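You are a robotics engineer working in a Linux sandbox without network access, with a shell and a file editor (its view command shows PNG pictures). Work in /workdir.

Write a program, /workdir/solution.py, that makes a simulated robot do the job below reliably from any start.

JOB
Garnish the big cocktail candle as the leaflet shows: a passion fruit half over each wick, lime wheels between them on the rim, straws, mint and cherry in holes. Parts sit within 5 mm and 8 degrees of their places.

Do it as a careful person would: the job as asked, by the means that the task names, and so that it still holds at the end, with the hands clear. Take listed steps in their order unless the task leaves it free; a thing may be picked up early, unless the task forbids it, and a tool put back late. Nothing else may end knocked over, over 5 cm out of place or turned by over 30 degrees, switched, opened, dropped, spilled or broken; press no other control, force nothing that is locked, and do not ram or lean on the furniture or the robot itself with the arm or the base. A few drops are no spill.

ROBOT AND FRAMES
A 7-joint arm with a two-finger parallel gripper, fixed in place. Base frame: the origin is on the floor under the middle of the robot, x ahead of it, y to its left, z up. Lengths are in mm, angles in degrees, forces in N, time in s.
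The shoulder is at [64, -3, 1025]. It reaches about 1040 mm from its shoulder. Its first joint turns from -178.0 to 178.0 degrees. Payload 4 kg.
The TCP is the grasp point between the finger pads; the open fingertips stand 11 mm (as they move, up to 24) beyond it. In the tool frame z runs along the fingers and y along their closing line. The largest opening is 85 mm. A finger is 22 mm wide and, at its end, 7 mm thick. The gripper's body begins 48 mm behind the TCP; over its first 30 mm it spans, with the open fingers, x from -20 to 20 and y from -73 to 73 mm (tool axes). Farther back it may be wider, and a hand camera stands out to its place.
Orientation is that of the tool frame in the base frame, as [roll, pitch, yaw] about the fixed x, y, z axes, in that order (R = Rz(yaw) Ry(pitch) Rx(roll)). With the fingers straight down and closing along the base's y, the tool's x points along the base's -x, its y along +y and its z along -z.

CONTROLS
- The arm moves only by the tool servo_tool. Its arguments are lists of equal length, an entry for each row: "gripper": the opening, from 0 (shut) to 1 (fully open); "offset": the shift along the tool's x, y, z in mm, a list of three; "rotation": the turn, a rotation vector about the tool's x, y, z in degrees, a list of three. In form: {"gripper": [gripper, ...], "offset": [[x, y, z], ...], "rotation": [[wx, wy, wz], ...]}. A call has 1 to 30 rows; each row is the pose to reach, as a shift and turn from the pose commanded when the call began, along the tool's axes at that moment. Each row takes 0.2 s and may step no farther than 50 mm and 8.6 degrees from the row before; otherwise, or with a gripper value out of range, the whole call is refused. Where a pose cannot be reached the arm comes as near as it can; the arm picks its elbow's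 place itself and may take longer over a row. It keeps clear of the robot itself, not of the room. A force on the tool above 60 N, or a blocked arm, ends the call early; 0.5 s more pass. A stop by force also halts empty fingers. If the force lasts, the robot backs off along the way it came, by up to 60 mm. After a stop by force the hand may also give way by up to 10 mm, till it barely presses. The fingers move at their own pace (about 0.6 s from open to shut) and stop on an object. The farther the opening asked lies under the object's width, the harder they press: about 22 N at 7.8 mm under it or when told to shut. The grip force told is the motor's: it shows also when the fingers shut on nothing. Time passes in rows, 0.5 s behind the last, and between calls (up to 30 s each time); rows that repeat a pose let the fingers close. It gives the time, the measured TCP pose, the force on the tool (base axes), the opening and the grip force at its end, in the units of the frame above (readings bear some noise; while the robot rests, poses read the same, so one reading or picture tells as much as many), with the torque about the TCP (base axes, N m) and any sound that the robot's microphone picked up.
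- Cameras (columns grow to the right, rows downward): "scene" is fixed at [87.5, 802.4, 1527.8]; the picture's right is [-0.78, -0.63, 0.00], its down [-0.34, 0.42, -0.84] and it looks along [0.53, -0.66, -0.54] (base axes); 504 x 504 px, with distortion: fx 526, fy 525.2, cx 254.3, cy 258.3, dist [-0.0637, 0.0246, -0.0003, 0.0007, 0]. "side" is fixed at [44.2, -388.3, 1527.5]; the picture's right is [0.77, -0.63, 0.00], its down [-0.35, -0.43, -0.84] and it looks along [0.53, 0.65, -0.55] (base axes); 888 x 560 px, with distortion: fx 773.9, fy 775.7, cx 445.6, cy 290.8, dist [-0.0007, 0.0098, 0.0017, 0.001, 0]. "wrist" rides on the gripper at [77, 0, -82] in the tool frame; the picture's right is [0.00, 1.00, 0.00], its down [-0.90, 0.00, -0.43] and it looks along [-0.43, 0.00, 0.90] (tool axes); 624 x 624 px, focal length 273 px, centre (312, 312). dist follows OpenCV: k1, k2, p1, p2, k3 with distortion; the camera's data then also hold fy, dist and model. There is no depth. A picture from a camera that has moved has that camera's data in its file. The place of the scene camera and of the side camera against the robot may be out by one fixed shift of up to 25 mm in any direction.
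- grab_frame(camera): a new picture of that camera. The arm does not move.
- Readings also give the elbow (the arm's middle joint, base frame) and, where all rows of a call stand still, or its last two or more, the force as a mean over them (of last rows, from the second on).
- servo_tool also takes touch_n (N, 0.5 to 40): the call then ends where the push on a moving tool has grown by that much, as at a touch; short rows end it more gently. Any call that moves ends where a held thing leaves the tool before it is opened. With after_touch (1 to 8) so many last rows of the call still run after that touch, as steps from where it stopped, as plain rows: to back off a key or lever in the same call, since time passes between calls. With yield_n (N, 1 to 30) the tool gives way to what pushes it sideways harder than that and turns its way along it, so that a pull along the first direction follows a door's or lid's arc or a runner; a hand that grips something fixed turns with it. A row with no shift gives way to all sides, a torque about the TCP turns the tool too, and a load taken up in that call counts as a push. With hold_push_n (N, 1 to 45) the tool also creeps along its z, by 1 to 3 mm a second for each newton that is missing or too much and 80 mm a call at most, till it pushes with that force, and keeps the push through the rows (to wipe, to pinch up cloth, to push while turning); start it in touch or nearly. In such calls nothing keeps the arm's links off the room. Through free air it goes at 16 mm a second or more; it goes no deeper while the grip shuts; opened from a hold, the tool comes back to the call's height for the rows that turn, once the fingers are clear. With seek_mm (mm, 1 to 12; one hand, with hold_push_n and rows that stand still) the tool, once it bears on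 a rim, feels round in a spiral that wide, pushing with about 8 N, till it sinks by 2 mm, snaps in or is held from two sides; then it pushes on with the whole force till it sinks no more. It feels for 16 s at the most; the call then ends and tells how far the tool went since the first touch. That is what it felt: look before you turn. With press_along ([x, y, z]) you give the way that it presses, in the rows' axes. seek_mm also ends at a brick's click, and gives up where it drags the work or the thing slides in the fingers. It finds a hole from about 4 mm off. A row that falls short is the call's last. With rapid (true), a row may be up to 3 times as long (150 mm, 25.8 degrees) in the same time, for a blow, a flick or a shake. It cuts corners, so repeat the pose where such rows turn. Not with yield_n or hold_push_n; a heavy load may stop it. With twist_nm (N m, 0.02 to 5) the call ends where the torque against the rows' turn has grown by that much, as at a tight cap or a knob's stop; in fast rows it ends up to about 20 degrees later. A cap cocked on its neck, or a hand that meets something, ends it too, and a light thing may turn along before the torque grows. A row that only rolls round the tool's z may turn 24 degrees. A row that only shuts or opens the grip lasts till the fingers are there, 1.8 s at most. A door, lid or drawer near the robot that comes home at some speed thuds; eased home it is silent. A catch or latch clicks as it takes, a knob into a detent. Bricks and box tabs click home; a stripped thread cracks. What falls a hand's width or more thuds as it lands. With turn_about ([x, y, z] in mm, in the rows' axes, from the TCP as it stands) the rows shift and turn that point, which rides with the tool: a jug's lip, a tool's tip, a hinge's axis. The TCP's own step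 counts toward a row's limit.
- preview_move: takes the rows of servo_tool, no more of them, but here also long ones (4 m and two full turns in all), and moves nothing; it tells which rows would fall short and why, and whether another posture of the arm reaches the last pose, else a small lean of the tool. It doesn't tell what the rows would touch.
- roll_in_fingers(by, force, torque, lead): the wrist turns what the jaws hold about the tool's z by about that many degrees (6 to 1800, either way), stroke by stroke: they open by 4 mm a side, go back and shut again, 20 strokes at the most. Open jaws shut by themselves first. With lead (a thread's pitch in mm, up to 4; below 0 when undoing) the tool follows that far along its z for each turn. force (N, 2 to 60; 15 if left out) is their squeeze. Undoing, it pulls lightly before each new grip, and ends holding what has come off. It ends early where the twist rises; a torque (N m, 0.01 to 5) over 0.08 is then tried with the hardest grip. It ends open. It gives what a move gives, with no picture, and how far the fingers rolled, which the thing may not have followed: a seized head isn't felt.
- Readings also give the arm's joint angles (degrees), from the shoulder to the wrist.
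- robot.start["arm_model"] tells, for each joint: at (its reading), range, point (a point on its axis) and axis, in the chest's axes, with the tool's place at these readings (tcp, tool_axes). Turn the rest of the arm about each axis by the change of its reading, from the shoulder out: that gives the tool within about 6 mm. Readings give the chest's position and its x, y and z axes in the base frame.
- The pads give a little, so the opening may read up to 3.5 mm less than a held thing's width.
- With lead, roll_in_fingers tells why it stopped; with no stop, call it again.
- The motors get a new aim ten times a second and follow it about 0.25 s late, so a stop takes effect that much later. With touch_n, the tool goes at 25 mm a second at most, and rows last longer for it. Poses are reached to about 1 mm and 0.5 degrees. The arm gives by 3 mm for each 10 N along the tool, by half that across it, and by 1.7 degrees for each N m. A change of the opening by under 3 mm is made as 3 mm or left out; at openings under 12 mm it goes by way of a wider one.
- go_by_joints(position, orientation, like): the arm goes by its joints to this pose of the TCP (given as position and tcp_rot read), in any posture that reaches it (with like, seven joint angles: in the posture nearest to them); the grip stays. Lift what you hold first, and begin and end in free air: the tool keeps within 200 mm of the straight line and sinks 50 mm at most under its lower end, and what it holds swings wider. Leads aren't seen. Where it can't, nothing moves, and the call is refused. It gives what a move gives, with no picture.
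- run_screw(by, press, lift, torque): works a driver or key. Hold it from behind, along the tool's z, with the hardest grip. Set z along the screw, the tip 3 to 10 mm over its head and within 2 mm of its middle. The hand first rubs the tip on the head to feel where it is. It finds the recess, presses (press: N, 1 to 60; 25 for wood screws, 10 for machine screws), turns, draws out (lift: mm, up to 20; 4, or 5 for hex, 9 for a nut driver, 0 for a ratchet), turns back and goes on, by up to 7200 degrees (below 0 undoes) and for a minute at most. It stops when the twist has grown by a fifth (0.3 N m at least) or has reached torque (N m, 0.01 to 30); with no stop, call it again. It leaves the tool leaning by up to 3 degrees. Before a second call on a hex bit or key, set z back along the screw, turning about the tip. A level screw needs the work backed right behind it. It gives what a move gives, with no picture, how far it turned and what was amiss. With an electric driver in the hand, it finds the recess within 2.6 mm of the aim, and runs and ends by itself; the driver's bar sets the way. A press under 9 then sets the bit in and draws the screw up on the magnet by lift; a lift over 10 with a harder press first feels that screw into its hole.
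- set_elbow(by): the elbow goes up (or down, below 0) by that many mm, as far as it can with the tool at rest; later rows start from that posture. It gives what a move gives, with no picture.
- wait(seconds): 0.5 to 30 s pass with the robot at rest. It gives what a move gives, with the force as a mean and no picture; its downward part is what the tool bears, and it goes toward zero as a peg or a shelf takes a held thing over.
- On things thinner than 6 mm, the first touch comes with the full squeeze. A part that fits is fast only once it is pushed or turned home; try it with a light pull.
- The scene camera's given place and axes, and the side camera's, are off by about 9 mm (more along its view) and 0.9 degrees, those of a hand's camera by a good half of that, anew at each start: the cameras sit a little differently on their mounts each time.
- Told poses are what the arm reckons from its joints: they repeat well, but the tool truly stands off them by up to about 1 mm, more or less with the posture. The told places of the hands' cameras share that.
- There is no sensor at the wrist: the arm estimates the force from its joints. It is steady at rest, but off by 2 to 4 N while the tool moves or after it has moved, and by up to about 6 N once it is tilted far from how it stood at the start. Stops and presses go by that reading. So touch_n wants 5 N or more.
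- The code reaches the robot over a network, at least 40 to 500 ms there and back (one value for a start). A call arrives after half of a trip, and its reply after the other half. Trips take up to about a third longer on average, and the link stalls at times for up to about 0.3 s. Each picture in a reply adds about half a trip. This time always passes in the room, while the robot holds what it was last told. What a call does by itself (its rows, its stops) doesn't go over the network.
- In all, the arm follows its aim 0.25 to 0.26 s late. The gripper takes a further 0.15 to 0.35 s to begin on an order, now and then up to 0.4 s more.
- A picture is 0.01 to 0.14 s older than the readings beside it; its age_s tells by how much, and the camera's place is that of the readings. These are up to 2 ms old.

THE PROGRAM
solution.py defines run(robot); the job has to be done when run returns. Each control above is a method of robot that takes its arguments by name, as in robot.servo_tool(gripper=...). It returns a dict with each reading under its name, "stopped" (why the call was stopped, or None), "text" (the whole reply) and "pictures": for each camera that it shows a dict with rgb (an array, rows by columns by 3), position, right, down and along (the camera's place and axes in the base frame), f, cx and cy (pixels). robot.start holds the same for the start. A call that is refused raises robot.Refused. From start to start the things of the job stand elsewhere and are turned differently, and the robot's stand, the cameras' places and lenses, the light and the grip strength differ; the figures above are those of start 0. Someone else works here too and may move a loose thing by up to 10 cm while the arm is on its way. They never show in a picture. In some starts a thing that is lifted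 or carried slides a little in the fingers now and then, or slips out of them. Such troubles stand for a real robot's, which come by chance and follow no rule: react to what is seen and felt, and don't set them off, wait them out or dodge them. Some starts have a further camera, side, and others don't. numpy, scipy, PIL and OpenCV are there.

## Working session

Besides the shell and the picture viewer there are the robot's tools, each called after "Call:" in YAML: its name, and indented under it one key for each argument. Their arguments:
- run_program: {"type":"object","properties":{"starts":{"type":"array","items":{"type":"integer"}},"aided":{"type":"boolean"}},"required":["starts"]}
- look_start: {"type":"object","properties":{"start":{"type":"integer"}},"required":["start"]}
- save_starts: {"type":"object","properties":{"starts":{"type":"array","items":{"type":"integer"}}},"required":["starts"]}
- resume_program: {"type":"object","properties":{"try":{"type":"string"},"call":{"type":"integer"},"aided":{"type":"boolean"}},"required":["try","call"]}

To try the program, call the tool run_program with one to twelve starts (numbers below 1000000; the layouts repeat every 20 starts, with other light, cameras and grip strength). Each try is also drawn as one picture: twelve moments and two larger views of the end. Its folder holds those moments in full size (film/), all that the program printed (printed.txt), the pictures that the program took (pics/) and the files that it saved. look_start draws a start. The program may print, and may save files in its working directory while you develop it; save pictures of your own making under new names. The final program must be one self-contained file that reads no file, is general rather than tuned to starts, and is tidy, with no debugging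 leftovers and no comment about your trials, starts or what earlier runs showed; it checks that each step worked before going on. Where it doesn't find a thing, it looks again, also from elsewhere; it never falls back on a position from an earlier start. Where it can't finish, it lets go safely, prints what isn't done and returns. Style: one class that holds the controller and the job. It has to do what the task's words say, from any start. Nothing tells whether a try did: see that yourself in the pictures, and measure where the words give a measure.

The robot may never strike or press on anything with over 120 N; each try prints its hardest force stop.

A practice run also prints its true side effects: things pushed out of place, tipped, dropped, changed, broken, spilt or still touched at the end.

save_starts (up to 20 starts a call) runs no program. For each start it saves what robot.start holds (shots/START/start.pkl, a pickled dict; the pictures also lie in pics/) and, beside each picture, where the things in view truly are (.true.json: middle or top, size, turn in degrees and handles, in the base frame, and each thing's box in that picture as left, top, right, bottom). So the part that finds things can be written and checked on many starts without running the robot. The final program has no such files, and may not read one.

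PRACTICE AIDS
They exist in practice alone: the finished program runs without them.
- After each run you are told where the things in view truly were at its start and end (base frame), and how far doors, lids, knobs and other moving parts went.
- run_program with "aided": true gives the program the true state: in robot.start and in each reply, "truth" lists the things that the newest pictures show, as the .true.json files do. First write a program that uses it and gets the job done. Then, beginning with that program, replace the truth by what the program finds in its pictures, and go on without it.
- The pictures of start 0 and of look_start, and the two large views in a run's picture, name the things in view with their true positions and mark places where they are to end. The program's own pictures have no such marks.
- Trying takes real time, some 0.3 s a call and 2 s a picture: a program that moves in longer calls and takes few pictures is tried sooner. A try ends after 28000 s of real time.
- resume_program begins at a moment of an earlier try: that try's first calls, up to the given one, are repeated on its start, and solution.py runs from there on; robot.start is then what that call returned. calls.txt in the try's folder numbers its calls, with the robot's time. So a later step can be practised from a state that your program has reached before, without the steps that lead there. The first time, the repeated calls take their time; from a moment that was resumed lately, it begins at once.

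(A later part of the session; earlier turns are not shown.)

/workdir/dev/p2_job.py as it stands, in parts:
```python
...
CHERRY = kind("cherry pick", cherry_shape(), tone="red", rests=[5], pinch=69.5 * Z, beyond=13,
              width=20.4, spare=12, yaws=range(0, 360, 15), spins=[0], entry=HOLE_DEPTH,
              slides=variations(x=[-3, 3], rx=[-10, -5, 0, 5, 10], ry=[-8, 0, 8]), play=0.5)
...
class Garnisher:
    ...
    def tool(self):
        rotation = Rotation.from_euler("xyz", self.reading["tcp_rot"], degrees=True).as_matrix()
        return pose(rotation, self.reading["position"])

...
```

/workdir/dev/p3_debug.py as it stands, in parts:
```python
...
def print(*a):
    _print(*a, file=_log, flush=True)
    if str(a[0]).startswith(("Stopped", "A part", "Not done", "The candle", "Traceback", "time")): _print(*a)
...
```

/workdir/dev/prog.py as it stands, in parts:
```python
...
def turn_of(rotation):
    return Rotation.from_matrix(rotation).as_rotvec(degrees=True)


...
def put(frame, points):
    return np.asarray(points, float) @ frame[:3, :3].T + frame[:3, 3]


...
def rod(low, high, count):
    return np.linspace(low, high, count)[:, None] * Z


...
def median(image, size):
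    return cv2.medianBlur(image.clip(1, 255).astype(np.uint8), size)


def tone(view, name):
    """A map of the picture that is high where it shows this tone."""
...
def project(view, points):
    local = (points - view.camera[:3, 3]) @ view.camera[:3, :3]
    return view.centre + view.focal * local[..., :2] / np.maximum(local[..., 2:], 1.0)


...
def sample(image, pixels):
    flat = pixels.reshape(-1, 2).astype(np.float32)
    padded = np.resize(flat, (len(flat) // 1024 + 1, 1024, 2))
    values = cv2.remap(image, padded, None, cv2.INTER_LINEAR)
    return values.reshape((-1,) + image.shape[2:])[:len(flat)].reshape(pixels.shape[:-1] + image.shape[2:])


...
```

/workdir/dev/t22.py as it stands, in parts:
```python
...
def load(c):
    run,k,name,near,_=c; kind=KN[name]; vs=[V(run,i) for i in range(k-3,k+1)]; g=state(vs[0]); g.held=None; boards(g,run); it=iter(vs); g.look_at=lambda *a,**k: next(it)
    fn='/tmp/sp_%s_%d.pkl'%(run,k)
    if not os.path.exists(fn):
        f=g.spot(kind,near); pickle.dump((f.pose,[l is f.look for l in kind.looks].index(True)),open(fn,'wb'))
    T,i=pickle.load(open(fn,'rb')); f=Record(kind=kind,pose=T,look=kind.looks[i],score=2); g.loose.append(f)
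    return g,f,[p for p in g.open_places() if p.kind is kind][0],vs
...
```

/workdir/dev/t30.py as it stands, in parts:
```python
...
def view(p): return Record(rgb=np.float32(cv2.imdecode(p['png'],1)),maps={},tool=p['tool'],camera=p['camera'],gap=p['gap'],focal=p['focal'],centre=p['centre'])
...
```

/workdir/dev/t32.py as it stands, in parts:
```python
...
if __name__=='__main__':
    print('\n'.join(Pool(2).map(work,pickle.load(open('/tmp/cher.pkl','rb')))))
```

```bash
cd /workdir/dev; sed -n 330,600p p1_vision.py; cat t30.py; cat ovh.py
```

```text
            "any": lambda: np.ones_like(r),
            "green": lambda: ramp(g / r, 1.02, 1.15) * ramp(g / b, 1.04, 1.15),
            "red": lambda: ramp(r / g, 1.6, 2.2) * ramp(r / b, 1.4, 1.8),
            "tan": lambda: (ramp(r / g, 1.15, 1.25) * ramp(r / g, 2.0, 1.7)
                            * ramp(b / g, 0.35, 0.5) * ramp(b / g, 0.95, 0.85)),
            "pink": lambda: ramp(r / g, 1.3, 1.7) * ramp(b / g, 0.9, 1.05),
            "rosy": lambda: ramp((r - 2 * g + b) / r, 0.08, 0.2) * ramp(b / g, 0.85, 0.95),
            "purple": lambda: ramp(b / g, 1.15, 1.35) * ramp(r / g, 1.1, 1.25) * ramp(r / b, 1.35, 1.15),
            "thin": lambda: (ramp(cv2.blur(abs(g / median(g, 11) - 1), (3, 3)), 0.02, 0.12)
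                             * (1 - cv2.dilate(tone(view, "red"), np.ones((7, 7), np.uint8)))),
            "lime": lambda: ramp(g / r, 0.99, 1.08) * ramp(g / b, 1.02, 1.1),
            "no lime": lambda: 1 - tone(view, "lime"),
            "orange": lambda: ramp(b / r, 0.5, 0.35),
            "pulp": lambda: tone(view, "orange") * ramp(cv2.blur(tone(view, "white"), (45, 45)), 0.04, 0.12),
            "yellow": lambda: (ramp((g - b) / (abs(r - b) + 1), 0.55, 0.66)
                               * ramp(b / g, 0.82, 0.7) * ramp(r / g, 0.95, 1.05)),
            "plain": lambda: 1 - tone(view, "yellow"),
            "white": lambda: ramp(b / r, 0.7, 0.84) * ramp(g, 50, 80),
            "paper": lambda: ramp(b / r, 0.8, 0.88),
            "wood": lambda: 1 - tone(view, "paper"),
            "light": lambda: np.log(view.rgb[..., :2].mean(2) + 10),
            "pith": lambda: 2 * np.log(g),
            "dark": lambda: -4 * np.log(r + g / 2),
            "hole": lambda: ramp(r / median(r, 41), 0.85, 0.55),
            "clear": lambda: 1 - tone(view, "hole"),
        }[name]().astype(np.float32)
    return view.maps[name]


def project(view, points):
    local = (points - view.camera[:3, 3]) @ view.camera[:3, :3]
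    return view.centre + view.focal * local[..., :2] / np.maximum(local[..., 2:], 1.0)


def back_project(view, pixels, height):
    """Where the rays through these pixels meet a level plane."""
    flat = (np.asarray(pixels, float) - view.centre) / view.focal
    rays = np.concatenate([flat, np.ones_like(flat[..., :1])], -1) @ view.camera[:3, :3].T
    return view.camera[:3, 3] + rays * (height - view.camera[2, 3]) / rays[..., 2:]


def sample(image, pixels):
    flat = pixels.reshape(-1, 2).astype(np.float32)
    padded = np.resize(flat, (len(flat) // 1024 + 1, 1024, 2))
    values = cv2.remap(image, padded, None, cv2.INTER_LINEAR)
    return values.reshape((-1,) + image.shape[2:])[:len(flat)].reshape(pixels.shape[:-1] + image.shape[2:])


def hull(view, corners):
    """A convex solid's outline: its corners' indices, their pixels and the sides' outward normals."""
    pixels = project(view, corners)
    order = cv2.convexHull(pixels.astype(np.float32), returnPoints=False)[:, 0]
    pixels = pixels[order]
    sides = np.roll(pixels, -1, 0) - pixels
    lengths = np.linalg.norm(sides, axis=1) + 1e-9
    return Record(order=order, pixels=pixels, lengths=lengths, normals=sides[:, ::-1] * [1, -1] / lengths[:, None])


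def covers(outline, pixels, margin):
    return (pixels @ outline.normals.T - (outline.pixels * outline.normals).sum(1)).max(1) < margin


def in_sight(view, points, others=(), floor=0.0):
    """Which points the camera sees over the level `floor`, past the gripper and the `others` (shape, pose)."""
    pixels = project(view, points)
    seen = np.all((pixels > 8) & (pixels < np.array(view.rgb.shape[1::-1]) - 9), axis=1) & (points[:, 2] > floor)
    to_tool = np.linalg.inv(view.tool)
    eye = put(to_tool, view.camera[:3, 3])
    rays = put(to_tool, points) - eye + 1e-9
    for box in gripper_boxes(view.gap)[:7] + np.array([[-0.7, -0.5, 0], [0.7, 0.5, 0.7]]):
        cuts = np.sort((box[:, None] - eye) / rays, axis=0)
        seen &= cuts[0].max(1) > np.minimum(cuts[1].min(1), 1)
    depths = np.linalg.norm(rays, axis=1)
    for shape, frame in others:
        for corners, _ in shape.solids:
            corners = put(frame, corners)
            depth = np.linalg.norm(corners.mean(0) - view.camera[:3, 3])
            behind = (depths > depth) & (points[:, 2] < corners[:, 2].max())
            seen &= ~(behind & covers(hull(view, corners), pixels, 2.0))
    return seen


def model_edges(shape, frame, view, others, floor):
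    """Points of the shape that should lie on edges in this view, their normals there and their tones."""
    points, normals, tones = [], [], []
    outlines = [hull(view, put(frame, corners)) for corners, _ in shape.solids]
    for (corners, name), outline in zip(shape.solids, outlines):
        ends = np.cumsum(outline.lengths)
        count = int(np.clip(ends[-1] / 1.5, 8, 400))
        run = (np.arange(count) + 0.5) * ends[-1] / count
        side = np.searchsorted(ends, run)
        first, second = corners[outline.order][side], corners[np.roll(outline.order, -1)][side]
        found = second + (first - second) * ((ends[side] - run) / outline.lengths[side])[:, None]
        free = np.ones(count, bool)
        for other in outlines:
            if other is not outline:
                free &= ~covers(other, project(view, put(frame, found)), 1.5)
        points.append(found[free])
        normals.append(outline.normals[side][free])
        tones += [name] * free.sum()
    eye = put(np.linalg.inv(frame), view.camera[:3, 3])
    for found, across, facing, name in shape.lines:
        front = ((eye - found) * facing).sum(1) > 0.3 * np.linalg.norm(eye - found, axis=1)
        found, across, facing = found[front], across[front], facing[front]
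        here, ahead, out = (project(view, put(frame, found + step)) for step in (0, np.cross(facing, across), across))
        normal = (ahead - here)[:, ::-1] * [1, -1]
        normal *= (np.sign((normal * (out - here)).sum(1)) / np.linalg.norm(normal, axis=1))[:, None]
        points.append(found)
        normals.append(normal)
        tones += [name] * len(found)
    points, normals = np.vstack(points + [np.zeros((0, 3))]), np.vstack(normals + [np.zeros((0, 2))])
    seen = in_sight(view, put(frame, points), others, floor)
    return points[seen], normals[seen], np.array(tones, str)[seen]


def match_edges(shape, frame, view, reach, others=(), floor=0.0):
    """Look across each model edge, up to `reach` pixels, for the picture's edge of the right tone."""
    points, normals, tones = model_edges(shape, frame, view, others, floor)
    if not len(points):
        return Record(view=view, points=points, normals=normals, tones=tones, goal=np.zeros(0), weight=np.zeros(0))
    pixels = project(view, put(frame, points))
    steps = np.arange(-reach - 2, reach + 2.1, 0.5)
    lines = pixels[:, None] + normals[:, None] * steps[:, None]
    sideways = normals[:, None, ::-1] * [0.7, -0.7]
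    colours = sum(sample(view.rgb, lines + k * sideways) for k in (-1, 0, 1)) / 3
    slope = np.linalg.norm(colours[:, 4:] - colours[:, :-4], axis=2)
    below, peak, above = slope[:, 1:-3], slope[:, 2:-2], slope[:, 3:-1]
    gate = np.zeros_like(peak)
    for name in set(tones):
        level = sample(tone(view, name), lines[tones == name])
        gate[tones == name] = level[:, :-8] - SHARED_TONES.get(name, 1) * level[:, 8:]
    steps = steps[4:-4]
    merit = gate.clip(0, 1) * ramp(peak, 4, 16) * ((peak >= below) & (peak > above))
    best = np.arange(len(points)), np.argmax(merit * peak ** 0.5 * np.exp(-0.5 * (steps / reach) ** 2), axis=1)
    bend = np.minimum(below[best] - 2 * peak[best] + above[best], -1e-6)
    offset = steps[best[1]] + np.clip(0.25 * (below[best] - above[best]) / bend, -0.25, 0.25)
    return Record(view=view, points=points, normals=normals, tones=tones, weight=merit[best],
                  goal=(pixels * normals).sum(1) + offset)


def misses(match, frame):
    """How far, in pixels, the picture's edges lie outside the model's."""
    return match.goal - (project(match.view, put(frame, match.points)) * match.normals).sum(1)


def fit(shape, guess, views, slack, starts=(0,), others=(), floor=0.0, axes=np.eye(3)):
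    """Fit a pose to the views' edges. `slack` is how far it may shift along and turn about `axes`.

    Each of the `starts` is a first shift and turn, and the best fit from them is kept. Its `score` is
    the share of the visible model edges that lie on edges of the pictures. The size may vary a little,
    so that blur is not taken for a change of distance.
    """
    pivot = put(guess, shape.centre)
    slack = np.append(slack, SIZE_SLACK)

    def moved(change, sized=True):
        rotation = turn(axes @ change[3:6]) * (1 + sized * change[6] / 100)
        return pose(rotation, pivot + axes @ change[:3] - rotation @ pivot) @ guess

    def errors(matches, change):
        frame = moved(change)
        return np.concatenate([misses(match, frame) for match in matches])

    def refined(change, reaches):
        for reach in reaches:
            matches = [match_edges(shape, moved(change), view, reach, others, floor) for view in views]
            weight = np.concatenate([match.weight for match in matches])
            error = errors(matches, change)
            slopes = np.stack([error - errors(matches, change + 0.1 * step) for step in np.eye(7)], 1) * 10 * slack
            for width in (reach, reach / 2, reach / 3):
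                trust = 0.4 * weight / (1 + (error / width) ** 2) ** 2
                normal = slopes.T @ (trust[:, None] * slopes) + np.eye(7)
                change = change + slack * np.linalg.solve(normal, slopes.T @ (trust * error) - change / slack)
                error = errors(matches, change)
        hits = np.sum(ramp(abs(error), 1.5, 0.5) * ramp(weight, 0, 0.4))
        return Record(pose=moved(change, False), change=change, score=hits / max(len(error), 30), edges=len(error),
                      merit=hits - 0.4 * len(error) - 0.7 * np.sum((change / slack) ** 2))

    tries = [refined(np.zeros(7) + start, (4, 3, 2)) for start in starts]
    return refined(max(tries, key=lambda found: found.merit).change, (2, 2))


def variations(**values):
    """All mixes of these shifts (x, y, z) and turns (rx, ry, rz), as starts for a fit."""
    ticks = [values.get(name, [0]) for name in ("x", "y", "z", "rx", "ry", "rz", "size")]
    return np.stack(np.meshgrid(*ticks), -1).reshape(-1, 7)


def grid(middle, reach, step):
    """Points that fill a box; `reach` and `step` have a value for each axis."""
    ticks = [np.arange(-(r // s), r // s + 1) * s for r, s in zip(reach, step)]
    return middle + np.stack(np.meshgrid(*ticks), -1).reshape(-1, 3)


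def vote(shape, views, places, rotations, limit=6, apart=12.0, least=0.0, others=(), floor=0.0):
    """The poses, of all `places` for the shape's centre and all `rotations`, whose colours suit best.

    The views that have a place in sight must agree on it; of several views, two at least must see it.
    A set of probes that fails still counts for `least`. No probe may lie under the level `floor`.
    """
    seen = np.array([in_sight(view, places, others) for view in views])
    enough = seen.sum(0) >= min(2, len(views))
    places, shares = places[enough], seen[:, enough] / seen[:, enough].sum(0)
    best, choice = np.zeros(len(places)), np.zeros(len(places), int)
    extent = np.vstack([points for points, _, _ in shape.probes]) - shape.centre
    for index, rotation in enumerate(rotations):
        score, live = np.ones(len(places)), np.flatnonzero(places[:, 2] + (extent @ rotation[2]).min() > floor)
        for (points, name, part), (view, share) in itertools.product(shape.probes, zip(views, shares)):
            if len(live):
                pixels = project(view, places[live, None] + (points - shape.centre) @ rotation.T)
                shown = sample(tone(view, name), pixels)
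                shown = np.minimum(shown.mean(1) / part, 0.9 + 0.1 * shown.mean(1))
                score[live] *= (least + (1 - least) * shown) ** share[live]
                live = live[score[live] > np.maximum(best[live], 0.1)]
        best[live], choice[live] = score[live], index
    found = []
    while len(found) < limit and best.size and best.max() > 0:
        k = best.argmax()
        rotation = rotations[choice[k]]
        found.append(Record(pose=pose(rotation, places[k] - rotation @ shape.centre), score=best[k]))
        best[np.linalg.norm(places - places[k], axis=1) < apart] = 0
    return found


def spots(view, name, height, radius, step):
    """Points at this height that show the tone within `radius`, one for every `step` pixels."""
    size = 2 * int(radius * view.focal / (view.camera[2, 3] - height)) + 1
    near = cv2.dilate(tone(view, name), np.ones((size, size), np.uint8))[::step, ::step]
    points = back_project(view, np.argwhere(near > 0.6)[:, ::-1] * step, height)
    return points[in_sight(view, points) & (np.linalg.norm(points - view.camera[:3, 3], axis=1) < 700)]


def coloured(views, name, blur, places, others):
    """The places round which the tone shows in all views that see them, and in two at least; the best first."""
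    shown = np.array([sample(cv2.GaussianBlur(tone(view, name), (0, 0), blur), project(view, places))
                      for view in views])
    likely = (shown > 0.25).sum(0) >= 2
    places, shown = places[likely], shown[:, likely]
    seen = np.array([in_sight(view, places, others) for view in views])
    score = np.where(seen, shown, 1).min(0) * (seen.sum(0) >= 2)
    return places[np.argsort(-score)[:np.sum(score > 0.25)]]


def paint_out(view, name, things):
    """Take these things (shape, pose) out of the view's map of a tone."""
    for shape, frame in things:
        for corners, _ in shape.solids:
            outline = hull(view, put(frame, corners)).pixels.round().astype(np.int32)
            cv2.fillConvexPoly(tone(view, name), outline, 0)
            cv2.polylines(tone(view, name), [outline], True, 0, 5)


def slot_turn(frame, views, others):
    """A lime wheel's pose, turned about its axle so that its slot lies where the views show it."""
    options = [frame @ pose(turn(angle * Y)) for angle in range(0, 360, 2)]
    points = np.vstack([put(option, rod(-21, -6, 12)) for option in options])
    gaps = sum(sample(tone(view, "no lime"), project(view, points)) * in_sight(view, points, others) for view in views)
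    return options[gaussian_filter1d(gaps.reshape(len(options), -1).mean(1), 3, mode="wrap").argmax()]


def hole_centre(view, guess, bore, spokes, reach=4.0):
    """The middle of a chamfered hole in the wax, sought along these `spokes` near `guess`; else None."""
    for step in (0.4, 0.1):
        middles = grid(guess, (reach, reach, 0), (step, step, 1))
        merit = 0
        for radius, depth, most, weight in ((bore, CHAMFER, 0.4, 1), (bore + CHAMFER, 0, 0.15, 2)):
            inside, outside = (sample(tone(view, "light"), project(view, middles[:, None] + r * spokes - depth * Z))
                               for r in (radius - 0.3, radius + 0.3))
            merit = merit + weight * (outside - inside).clip(-0.02, most).mean(1)
        guess, reach = middles[merit.argmax()], 0.6
    return guess if merit.max() > 0.25 else None
import sys,glob,pickle,cv2,numpy as np,collections
import prog
from prog import *
from multiprocessing import Pool
cv2.setNumThreads(1)
N={"passion fruit half": ("pass", 10.5), "lime wheel": ("lime", 0), "mint sprig": ("mint", 48.5), "cherry pick": ("cher", 40), "straw": ("stri", 55)}
K={k.name:k for k in KINDS}
def seqs(d):
    cur=[]
    for f in sorted(glob.glob(d+'/v*.pkl')):
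        p=pickle.load(open(f,'rb'))
        if p['held'] and p['truth']: cur.append(p)
        else:
            if len(cur)>=4: yield cur[:3]
            cur=[]
def view(p): return Record(rgb=np.float32(cv2.imdecode(p['png'],1)),maps={},tool=p['tool'],camera=p['camera'],gap=p['gap'],focal=p['focal'],centre=p['centre'])
def err(p,kind,held):
    frame=p['tool']@held; T=[t for t in p['truth'] if t['name'].startswith(N[kind.name][0])]
    mids=[put(frame,N[kind.name][1]*Z+2.65*radial(a)*(kind is MINT)) for a in (0,120,240)]
    if not T: return np.full(3,np.nan)
    return min(((m-t['centre'])@p['tool'][:3,:3] for m in mids for t in T),key=np.linalg.norm)
def measure(p,v,kind,held,slack,size):
    prog.SIZE_SLACK=size
    others=[(K[n].shape,f) for n,f in p['loose']]+[(PLACES[i].kind.shape,p['candle']@f) for i,f in p['seated']]+[(BOWL,p['candle'])]
    guess=v.tool@held; axes=Rotation.align_vectors([-guess[:3,2],v.tool[:3,1]],[Z,Y],[np.inf,1])[0].as_matrix()
    slack=np.array(slack,float); floor=p['candle'][2,3]+1
    found=Garnisher.fit_part(kind.shape,guess,[v],slack,kind.slides,others,floor,axes)
    if found.score<0.6:
        slides=variations(x=[-9,0,9],z=[-7,0,7],ry=[-16,0,16],rz=[-40,0,40] if kind is MINT else [0])
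        starts=[far+near for far in slides for near in kind.slides[::5 if kind is MINT else 2]]
        far=Garnisher.fit_part(kind.shape,guess,[v],3*np.array([3,1.5,3,5,5,5]),starts,others,floor,axes)
        found=far if far.score>found.score+0.15 else found
    return (np.linalg.inv(v.tool)@found.pose if found.score>0.45 else held),found.score
VAR={'A':([3,1.5,3,5,5,5],1.2),'B':([1,1.5,4,5,5,5],1.2),'C':([0.5,1.5,4,5,5,5],1.2),'D':([1,1.5,4,5,5,5],3.0),'E':([0.5,1.5,4,5,5,5],3.0)}
def work(d):
    out=[]
    for s in seqs(d):
        kind=K[s[0]['held'][0]]; V=[view(p) for p in s]; r={}
        for name,(slack,size) in VAR.items():
            held=s[0]['held'][1]
            for p,v in zip(s,V): held,sc=measure(p,v,kind,held,slack,size)
            r[name]=np.append(np.nanmean([err(p,kind,held) for p in s],0),sc)
        r['0']=np.append(np.nanmean([err(p,kind,s[0]['held'][1]) for p in s],0),0)
        out.append((d,kind.name,r))
    return out
if __name__=='__main__':
    D=[d for d in sorted(sum((glob.glob('/workdir/runs/%s*'%a) for a in sys.argv[1:]),[])) if 'DROP' not in open(d+'/log.txt').read()]
    R=sum(Pool(2).map(work,D,1),[]); pickle.dump(R,open('/tmp/t30.pkl','wb'))
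    for k in K:
        for name in ['0']+list(VAR):
            e=np.array([r[name] for _,n,r in R if n==k]); e=e[np.isfinite(e[:,0])]
            if len(e): print(k[:6],name,len(e),'x mean %.2f sd %.2f rms %.2f max %.1f | z rms %.2f max %.1f | score %.2f'%(e[:,0].mean(),e[:,0].std(),np.sqrt((e[:,0]**2).mean()),abs(e[:,0]).max(),np.sqrt((e[:,2]**2).mean()),abs(e[:,2]).max(),e[:,3].mean()))
import sys,pickle,cv2,numpy as np
from prog import *
K={k.name:k for k in KINDS}
def tile(d,k,draw=True,box=(250,490,192,432),s=330):
    p=pickle.load(open('/workdir/runs/%s/v%03d.pkl'%(d,k),'rb')); im=cv2.imdecode(p['png'],1)[:,:,::-1].copy()
    z=s/(box[1]-box[0]); im=cv2.resize(im[box[0]:box[1],box[2]:box[3]],(s,s),interpolation=cv2.INTER_CUBIC)
    try: q=pickle.load(open('/workdir/runs/%s/v%03d.pkl'%(d,k+1),'rb'))
    except FileNotFoundError: q=p
    v=Record(camera=p['camera'],focal=p['focal'],centre=p['centre'])
    if q['held'] and p['held'] and draw:
        for u in (project(v,put(p['tool']@q['held'][1],rod(0,70,8)))-[box[2],box[0]]+0.5)*z: cv2.circle(im,tuple(int(a) for a in u),2,(255,255,0),-1)
    cv2.putText(im,'%s v%d'%(d[9:],k),(3,14),0,0.5,(255,0,0),2); return im
if __name__=='__main__':
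    T=[tile(a.split(':')[0],int(k)) for a in sys.argv[1:] for k in a.split(':')[1].split(',')]
    while len(T)%4: T.append(T[0]*0)
    cv2.imwrite('a.png',np.vstack([np.hstack(T[i:i+4]) for i in range(0,len(T),4)]))
```

```bash
cd /workdir/dev; sed -n 264,470p p2_job.py
```

```text
    def holes_in(self, view, candle, others=()):
        """The open holes that this view should show, each with its middle, or None if it isn't near its place."""
        found = []
        for place in self.open_holes():
            guess, spokes = put(candle, place.mouth), circle(1, count=36)
            spokes = spokes[in_sight(view, guess + (place.bore + CHAMFER) * spokes, others)]
            if len(spokes) >= 22:
                found.append((place, hole_centre(view, guess, place.bore, spokes)))
        return found

    def match_candle(self, view, middle, reach, yaws):
        shape = candle_shape(self.open_holes(), [(part.place.kind.shape, part.pose) for part in self.seated])
        found = vote(shape, [view], grid(middle, reach, (2, 2, 6)), spins(yaws), 1, least=0.25)
        return found[0].pose if found and found[0].score > 0.86 ** len(shape.probes) else None

    def find_candle(self):
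        """Search the bench for the candle, then tell its turn from straight above."""
        level = self.bench + WAX_HEIGHT
        for x, y in ((550, 0), (550, 200), (550, -200), (700, 0)):
            view = self.look_down_at(np.array([x, y, level]), height=380)
            for disc in vote(WAX, [view], spots(view, "yellow", level, 30, 4), [np.eye(3)], limit=2, apart=120):
                for yaw in (180, 130) if disc.score > 0.35 else ():
                    view = self.look_down_at(disc.pose[:3, 3], yaw)
                    candle = self.match_candle(view, disc.pose[:3, 3], (30, 30, 12), range(0, 360, 3))
                    if candle is not None:
                        return candle
        raise Trouble("the candle was not found")

    def calibrate(self):
        """Look at the holes from all sides, and solve for the camera's mount and the candle's pose."""
        for _ in range(3):
            self.candle = rough = self.find_candle()
            middle, yaw = np.append(rough[:2, 3], self.bench + WAX_HEIGHT), bearing(rough[:3, 0])
            sightings = []
            for stand in CALIBRATION_STANDS:
                view = self.look_at(middle, *stand)
                candle = self.match_candle(view, middle, (22, 22, 12), yaw + np.arange(-6, 7, 2))
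                if candle is not None:
                    sightings += [(view, place.mouth, project(view, point))
                                  for place, point in self.holes_in(view, candle) if point is not None]

            def solved(change):
                return (CAMERA_MOUNT @ pose(turn(change[3:6]), change[:3]),
                        pose(turn((yaw + change[9]) * Z), middle + change[6:9]))

            def errors(change):
                mount, candle = solved(change)
                for view, _, _ in sightings:
                    view.camera = view.tool @ mount
                misfit = [project(view, put(candle, mouth)) - pixel for view, mouth, pixel in sightings]
                return np.append(misfit, 0.2 * change / [6, 6, 8, 1, 1, 1, 30, 30, 10, 5])

            result = least_squares(errors, np.zeros(10), loss="soft_l1", f_scale=0.4)
            if len(sightings) >= 16 and np.percentile(abs(result.fun), 90) < 0.8:
                self.mount, self.candle = solved(result.x)
                self.bench = self.candle[2, 3] - WAX_HEIGHT
                return
        raise Trouble("the candle's holes could not be measured")

    def track_candle(self, view):
        """Whether the candle stands where it is thought to; None if the view can't tell. Holes refine its pose."""
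        holes = self.holes_in(view, self.candle, self.occluders())
        mouths = np.array([place.mouth for place, middle in holes if middle is not None])
        middles = np.array([middle for _, middle in holes if middle is not None])

        def moved(change):
            return shifted(self.candle, [change[0], change[1], 0]) @ pose(turn(change[2] * Z))

        def errors(change):
            return np.append(put(moved(change), mouths) - middles, change * [0.03, 0.03, 0.3])

        if len(mouths):
            candle = moved(least_squares(errors, np.zeros(3), loss="soft_l1", f_scale=0.3).x)
            if np.median(np.linalg.norm(put(candle, mouths) - middles, axis=1)) < 0.8:
                self.candle = candle
                return True
        fruits = [self.fit_seated(part, [view]) for part in self.seated if part.place.kind is FRUIT]
        if any(found.score > 0.5 and found.shift < 4 for found in fruits):
            return True
        return False if holes or any(found.edges > 100 for found in fruits) else None

    def check_candle(self):
        """Look at the candle from where nothing hides it, and search for it if it has been moved."""
        for _ in range(3):
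            if self.track_candle(self.look_down_at(self.candle[:3, 3])):
                return
            candle = self.find_candle()
            self.candle = pose(candle[:3, :3], np.append(candle[:2, 3], self.bench + WAX_HEIGHT))
        raise Trouble("the candle was not found again")

    def free(self, places):
        """Those of the places that aren't in or behind the leaflet."""
        if self.leaflet is None:
            return places
        x, y, z = put(np.linalg.inv(self.leaflet), places).T
        return places[(x < z * LEAFLET_RISE[0] / LEAFLET_RISE[2] - 8) | (y < -5) | (y > LEAFLET_WIDTH + 5)]

    def survey(self, offset=(0, 0)):
        """Find the leaflet, and list the parts that wait on the bench."""
        middle = np.append(self.candle[:2, 3] + offset, self.bench + 50)
        views = [self.look_at(middle + side * Y, 180, -10, 360, above=90) for side in (-200, -60, 80, 220)]
        corners = grid(np.append(self.candle[:2, 3] + [150, 0], self.bench), (120, 250, 0), (4, 4, 1))
        for leaflet in vote(LEAFLET, views, corners, spins(range(-12, 13, 3)), limit=int(self.leaflet is None)):
            self.leaflet = leaflet.pose if leaflet.score > 0.5 else None
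        self.loose = []
        for part in KINDS:
            places = self.free(np.vstack([spots(view, part.tone, self.bench + rest + part.shape.centre[2], 12, 2)
                                          for view in views for rest in part.rests]))
            places = places[np.linalg.norm(places[:, :2] - self.candle[:2, 3], axis=1) > 95]
            matches = vote(part.shape, views, places, spins(part.spins), limit=5, apart=25)
            found = [one.but(kind=part, look=None, astray=False) for one in matches if one.score > 0.5]
            for one in found:
                fitted = self.fit_loose(one, views, [3, 3, 2, 3, 3, 8])
                one.pose, one.score = fitted.pose, one.score * fitted.score
            wanted = sum(place.kind is part for place in self.open_places())
            self.loose += sorted((one for one in found if one.score > 0.3), key=lambda one: -one.score)[:wanted]

    def map_boards(self):
        """Lay the two boards and the rail under the parts as they first stand."""
        def origins(*kinds):
            return [part.pose[:3, 3] for part in self.loose if part.kind in kinds]

        self.clearings = origins(FRUIT)
        for points, margin, height in ((origins(MINT, CHERRY, STRAW), 35, HOLDER_HEIGHT),
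                                       (origins(FRUIT, LIME), 40, BOARD_HEIGHT), (origins(LIME), 2, RAIL_HEIGHT)):
            if points:
                self.boards = np.vstack([self.boards, slab(points, margin, self.bench + height)])

    def spot(self, kind, near):
        """The best match for a part of this kind in any pose round a point, other than those that are known."""
        middle = np.append(near[:2], self.bench + 40)
        views = [self.look_at(middle + step, 180, -12, 270, above=65) for step in (-110 * Y, -90 * X, 70 * X, 110 * Y)]
        known = [(other.shape, frame) for other, frame in self.things() if kind is FRUIT or other is not FRUIT]
        room, others, found = self.free(grid(middle + 24 * Z, (180, 180, 60), (3, 3, 3))), self.occluders(), []
        for look in kind.looks:
            name = look.probes[0][1]
            for view in views:
                paint_out(view, name, known)
            places = coloured(views, name, look.core / 2, room, others)[:max(900, 10 ** 6 // len(look.rotations))]
            for one in vote(look, views, places, look.rotations, 5, 4, least=0.1, others=others, floor=self.bench - 2):
                part = one.but(kind=kind, look=look, astray=True)
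                fitted = self.fit_loose(part, views, [4, 4, 4, 8, 8, 8])
                part.pose = slot_turn(fitted.pose, views, others) if kind is LIME else fitted.pose
                part.score *= fitted.score
                found.append(part)
        return max((part for part in found if part.score > 0.22), key=lambda part: part.score, default=None)

    def hunt(self, kind, near):
        """Search round a point for a part that has gone astray, and list it as seated or loose; False if in vain."""
        self.opening = FULL_GAP
        part = self.spot(kind, near)
        if part and np.linalg.norm((put(part.pose, part.look.centre) - near)[:2]) > 50:
            part = self.spot(kind, put(part.pose, part.look.centre))
        if not part:
            return False
        middle, tilt = kind.cloud.mean(0), angle_between(part.pose[:3, 2], Z)
        if kind is STRAW and tilt < 10:   # it stands in a hole, which hides its foot
            floors = np.array([self.bench + kind.rests[0], self.candle[2, 3] - HOLE_DEPTH])
            part.pose[2, 3] = floors[abs(floors - part.pose[2, 3]).argmin()]
        for place in self.open_places():
            seat = min(place.seats, key=lambda seat: angle_between((self.candle @ seat)[:3, 0], part.pose[:3, 0]))
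            change = np.linalg.inv(self.candle @ seat) @ part.pose
            askew = np.linalg.norm(turn_of(change[:3, :3])) if kind is LIME else tilt
            if place.kind is kind and askew < 6 and np.linalg.norm(put(change, middle) - middle) < 3.5:
                self.seated.append(Record(place=place, pose=seat, last_seen=near))
                return True
        if tilt < 10 and (kind not in (FRUIT, LIME) or level_of(part.pose, kind.cloud) > self.bench + 4):
            part.look = None   # it stands in a holder
        self.loose.append(part)
        return True

    @staticmethod
    def fit_part(shape, guess, views, slack, starts, others, floor, axes):
        if shape.lines is STRAW.shape.lines:   # its stripes may stand at any turn about its axis
            slack = np.append(slack[:5], 400)
        return fit(shape, guess, views, slack, starts, others, floor, axes)

    def fit_loose(self, part, views, slack, shifts=(0,)):
        floor = self.bench + HOLDER_HEIGHT + 1 if part.kind in (MINT, CHERRY, STRAW) and not part.look else 0
        turns = {STRAW: [0, 120, 240], MINT: [-15, 15]}.get(part.kind, [0])
        return self.fit_part(part.look or part.kind.shape, part.pose, views, slack,
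                             variations(x=shifts, y=shifts, rz=turns), self.occluders(part), floor, part.pose[:3, :3])

    def fit_seated(self, part, views):
        """Fit a part near its seat, and tell how far it stands from there."""
        kind, seat = part.place.kind, self.candle @ part.pose
        starts = variations(rz=[0, 120, 240]) if kind is STRAW else variations(x=[-1.5, 1.5], y=[-1.5, 1.5])
        found = self.fit_part(kind.shape, seat, views, [3, 3, 1 + len(views), 4, 4, 6], starts, self.occluders(part),
                              self.candle[2, 3] + 1, np.eye(3))
        middle = kind.cloud.mean(0)
        found.shift = np.linalg.norm(put(found.pose, middle) - put(seat, middle))
        found.tilt = angle_between(found.pose[:3, 2], Z)
        return found

    # ------------------------------------------------------------ planning a grip

    @staticmethod
    def standing_grips(kind):
        """Tool poses in the part's frame. A leaning hand rises, so that no finger goes deeper for it."""
        past = fingertip(kind.width) - kind.beyond
        for lean, yaw in itertools.product(LEANS, kind.yaws):
            axes, (cos, sin, _) = hand(yaw, lean), radial(abs(lean))
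            pinch = kind.pinch - 10 * radial(yaw) * (kind is MINT) + (past * (cos - 1) + 11 * sin) * Z
            yield Record(pose=pose(axes, pinch - kind.beyond * axes[:, 2]), width=kind.width, span=kind.width,
                         cost=abs(lean))

    @staticmethod
```

```bash
cd /workdir/dev; cat > t33.py <<'E'
from t32 import *
S=pickle.load(open('/tmp/cher.pkl','rb'))
tiles=[]
for s in S:
    tag=s[0]['f'][14:-4].replace('start','')
    if not any(a in tag for a in ('024_73','014_40','014_43','015_45','019_55','024_215','024_70','024_69')): continue
    p=s[0]; v=view(p); held=p['held'][1]; ball=put(held,CHERRY.pinch)
    T=[np.linalg.inv(q['tool'])@np.append(t['centre'],1) for q in s[:3] for t in q['truth'] if t['name'].startswith('cher')]
    d=np.mean(T,0)[:3]-ball; d/=np.linalg.norm(d)
    px=project(v,put(v.tool,ball+d*np.linspace(20,65,8)[:,None]))
    c=sample(cv2.GaussianBlur(v.rgb,(0,0),0.7)+6,px)
    print(tag,'r/g',np.round(c[:,0]/c[:,1],2),'b/g',np.round(c[:,2]/c[:,1],2),'g',c[:,1].round())
    im=v.rgb.clip(0,255).astype(np.uint8)[290:450,232:392,::-1]; im=cv2.resize(im,(400,400),interpolation=cv2.INTER_CUBIC)
    cv2.putText(im,tag,(3,14),0,0.5,(255,0,0),2); tiles.append(im)
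while len(tiles)%4: tiles.append(tiles[0]*0)
cv2.imwrite('a.png',np.vstack([np.hstack(tiles[i:i+4]) for i in range(0,len(tiles),4)]))
E
python t33.py
```

```text
014_40/v174 r/g [4.42 2.52 1.24 1.15 1.15 1.15 1.13 1.12] b/g [1.26 1.04 0.89 0.8  0.8  0.81 0.72 0.59] g [ 20.  27.  78. 115. 130. 131. 136. 133.]
014_43/v155 r/g [2.11 2.17 2.29 2.38 2.33 2.19 1.98 1.78] b/g [1.1  1.07 1.05 1.06 1.05 1.03 1.05 1.07] g [31. 29. 25. 23. 23. 24. 27. 32.]
015_45/v210 r/g [1.54 1.56 1.56 1.58 1.58 1.59 1.59 1.59] b/g [1.07 1.07 1.06 1.06 1.06 1.06 1.06 1.05] g [45. 43. 42. 41. 40. 40. 39. 39.]
019_55/v164 r/g [4.65 2.64 1.69 1.24 1.2  1.19 1.19 1.19] b/g [1.19 0.98 0.85 0.74 0.71 0.72 0.73 0.72] g [ 13.  20.  37.  84. 104. 107. 111. 110.]
024_215/v076 r/g [1.23 1.21 1.2  1.19 1.2  1.21 1.2  1.2 ] b/g [0.72 0.74 0.74 0.76 0.74 0.71 0.68 0.68] g [79. 85. 90. 93. 92. 90. 89. 91.]
024_69/v073 r/g [1.33 1.26 1.25 1.24 1.24 1.25 1.25 1.25] b/g [0.71 0.72 0.71 0.72 0.71 0.72 0.71 0.7 ] g [ 82.  92.  95.  97. 100. 103. 103. 100.]
024_70/v069 r/g [1.25 1.23 1.22 1.21 1.22 1.26 1.3  1.27] b/g [0.71 0.74 0.75 0.73 0.73 0.65 0.59 0.56] g [75. 82. 88. 92. 96. 93. 88. 89.]
024_73/v077 r/g [1.18 1.16 1.04 0.95 0.96 1.13 1.13 1.13] b/g [0.77 0.77 0.71 0.68 0.68 0.74 0.84 0.65] g [ 78.  98. 103. 107. 132.  97.  99. 110.]
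```

View /workdir/dev/a.png

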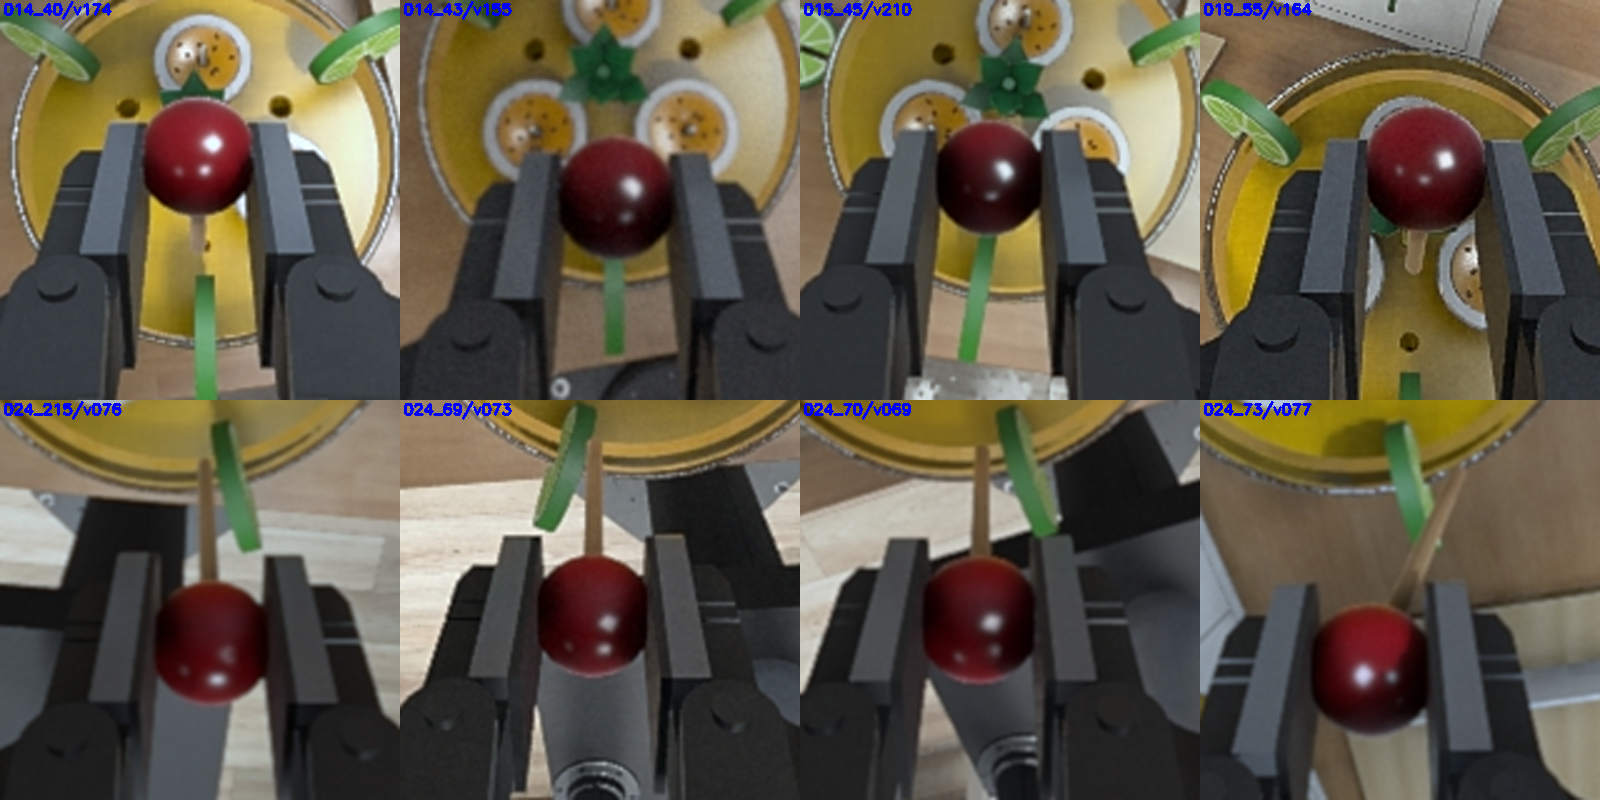

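```bash
cd /workdir/dev; cat t31.py; cat > t34.py <<'E'
from t32 import *
S=pickle.load(open('/tmp/cher.pkl','rb'))
R=[]
for s in S:
    tag=s[0]['f'][14:-4].replace('start','')
    if tag<'016': continue
    p=s[0]; v=view(p); held=s[1]['held'][1]; ball=put(held,CHERRY.pinch)
    px=project(v,put(v.tool@held,rod(8,45,10)))
    c=sample(cv2.GaussianBlur(v.rgb,(0,0),0.7)+6,px)
    R.append((np.median(c[:,0]/c[:,1]),np.median(c[:,2]/c[:,1]),np.median(c[:,1]),tag))
for r in sorted(R): print('%.2f %.2f %3d %s'%r)
E
python t34.py
```

```text
import sys,glob,pickle,cv2,numpy as np,os
from t30 import *
def allseqs(name):
    out=[]
    for d in sorted(glob.glob('/workdir/runs/0[012]*')):
        if not os.path.exists(d+'/log.txt') or d.split('/')[-1]<'008': continue
        cur=[]
        for f in sorted(glob.glob(d+'/v*.pkl')):
            p=pickle.load(open(f,'rb')); p['f']=f
            if p.get('held') and p['truth'] and p['held'][0]==name: cur.append(p)
            else:
                if len(cur)>=3: out.append(cur)
                cur=[]
    return out
if __name__=='__main__':
    for n in ('cherry pick','mint sprig'):
        S=allseqs(n); pickle.dump(S,open('/tmp/%s.pkl'%n[:4],'wb')); print(n,len(S),sum(map(len,S)))
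1.21 0.72 102 020_67/v068
1.21 0.73  93 019_55/v164
1.21 0.74  96 020_60/v073
1.21 0.72  89 019_50/v165
1.22 0.72  86 024_215/v076
1.22 0.69  79 022_215/v076
1.22 0.72 110 018_44/v160
1.23 0.69  87 020_68/v070
1.23 0.76  54 024_73/v077
1.24 0.73  89 024_318/v069
1.24 0.71 101 024_72/v069
1.24 0.72  92 020_57/v069
1.24 0.69  95 020_66/v076
1.24 0.71 100 022_207/v070
1.25 0.73  88 018_46/v160
1.25 0.71 100 020_59/v069
1.25 0.71  88 024_70/v069
1.25 0.72  99 019_56/v168
1.25 0.69 101 020_64/v069
1.25 0.71 107 019_51/v129
1.25 0.72  85 018_46/v237
1.25 0.71  98 024_69/v073
1.26 0.72  91 020_63/v073
1.26 0.69  92 024_324/v077
1.26 0.69 105 024_71/v068
1.26 0.65 101 020_61/v070
1.26 0.69  96 020_65/v070
1.26 0.69 108 020_62/v069
1.26 0.71 110 018_49/v422
1.28 0.72  86 018_46/v199
1.28 0.72  80 018_46/v276
1.28 0.67  94 020_58/v069
```

```bash
cd /workdir/dev; cat > t35.py <<'E'
from t32 import *
S=pickle.load(open('/tmp/cher.pkl','rb'))
s=[s for s in S if '024_start73' in s[0]['f']][0]
tiles=[]
for p in s[:4]:
    v=view(p)
    px=np.linspace((313,369),(335,321),10)
    c=sample(cv2.GaussianBlur(v.rgb,(0,0),0.7)+6,px)
    print('r/g',np.round(c[:,0]/c[:,1],2),'b/g',np.round(c[:,2]/c[:,1],2),'g',c[:,1].round())
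    im=v.rgb.clip(0,255).astype(np.uint8)[290:450,232:392,::-1]; im=cv2.resize(im,(400,400),interpolation=cv2.INTER_CUBIC)
    t=(tone(v,'tan')*255).astype(np.uint8)[290:450,232:392]; t=cv2.cvtColor(cv2.resize(t,(400,400)),cv2.COLOR_GRAY2BGR)
    tiles.append(np.vstack([im,t]))
    print(np.round(turn_of(p['held'][1][:3,:3]),1),np.round(put(p['held'][1],CHERRY.pinch),1))
cv2.imwrite('a.png',np.hstack(tiles))
E
python t35.py
```

```text
r/g [1.21 1.17 1.18 1.15 1.15 1.17 1.17 1.17 1.18 1.2 ] b/g [0.73 0.76 0.75 0.77 0.77 0.78 0.77 0.78 0.78 0.78] g [ 51.  71.  96. 116. 118. 118. 118. 117. 110. 108.]
[-142.3 -109.6    0.3] [ 0.4  0.6 13.9]
r/g [1.14 1.14 1.16 1.14 1.16 1.17 1.17 1.17 1.21 1.24] b/g [0.78 0.78 0.76 0.78 0.77 0.77 0.77 0.8  0.74 0.68] g [ 51.  97. 103. 108. 108. 106. 103.  99.  91.  89.]
[126.5  97.6  18.5] [-1.3  0.1 13.4]
r/g [1.14 1.15 1.15 1.15 1.15 1.15 1.16 1.17 1.18 1.2 ] b/g [0.81 0.79 0.78 0.78 0.78 0.79 0.79 0.76 0.75 0.74] g [ 55. 105. 111. 117. 114. 109. 109. 109. 103.  98.]
[123.4  96.2  23.8] [-1.5 -0.1 14. ]
r/g [1.17 1.16 1.16 1.16 1.15 1.15 1.15 1.16 1.18 1.2 ] b/g [0.8  0.79 0.79 0.8  0.79 0.79 0.81 0.79 0.76 0.75] g [ 59. 108. 116. 121. 122. 120. 120. 119. 113. 106.]
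[123.1  96.3  24.7] [-1.4 -0.  14. ]
```

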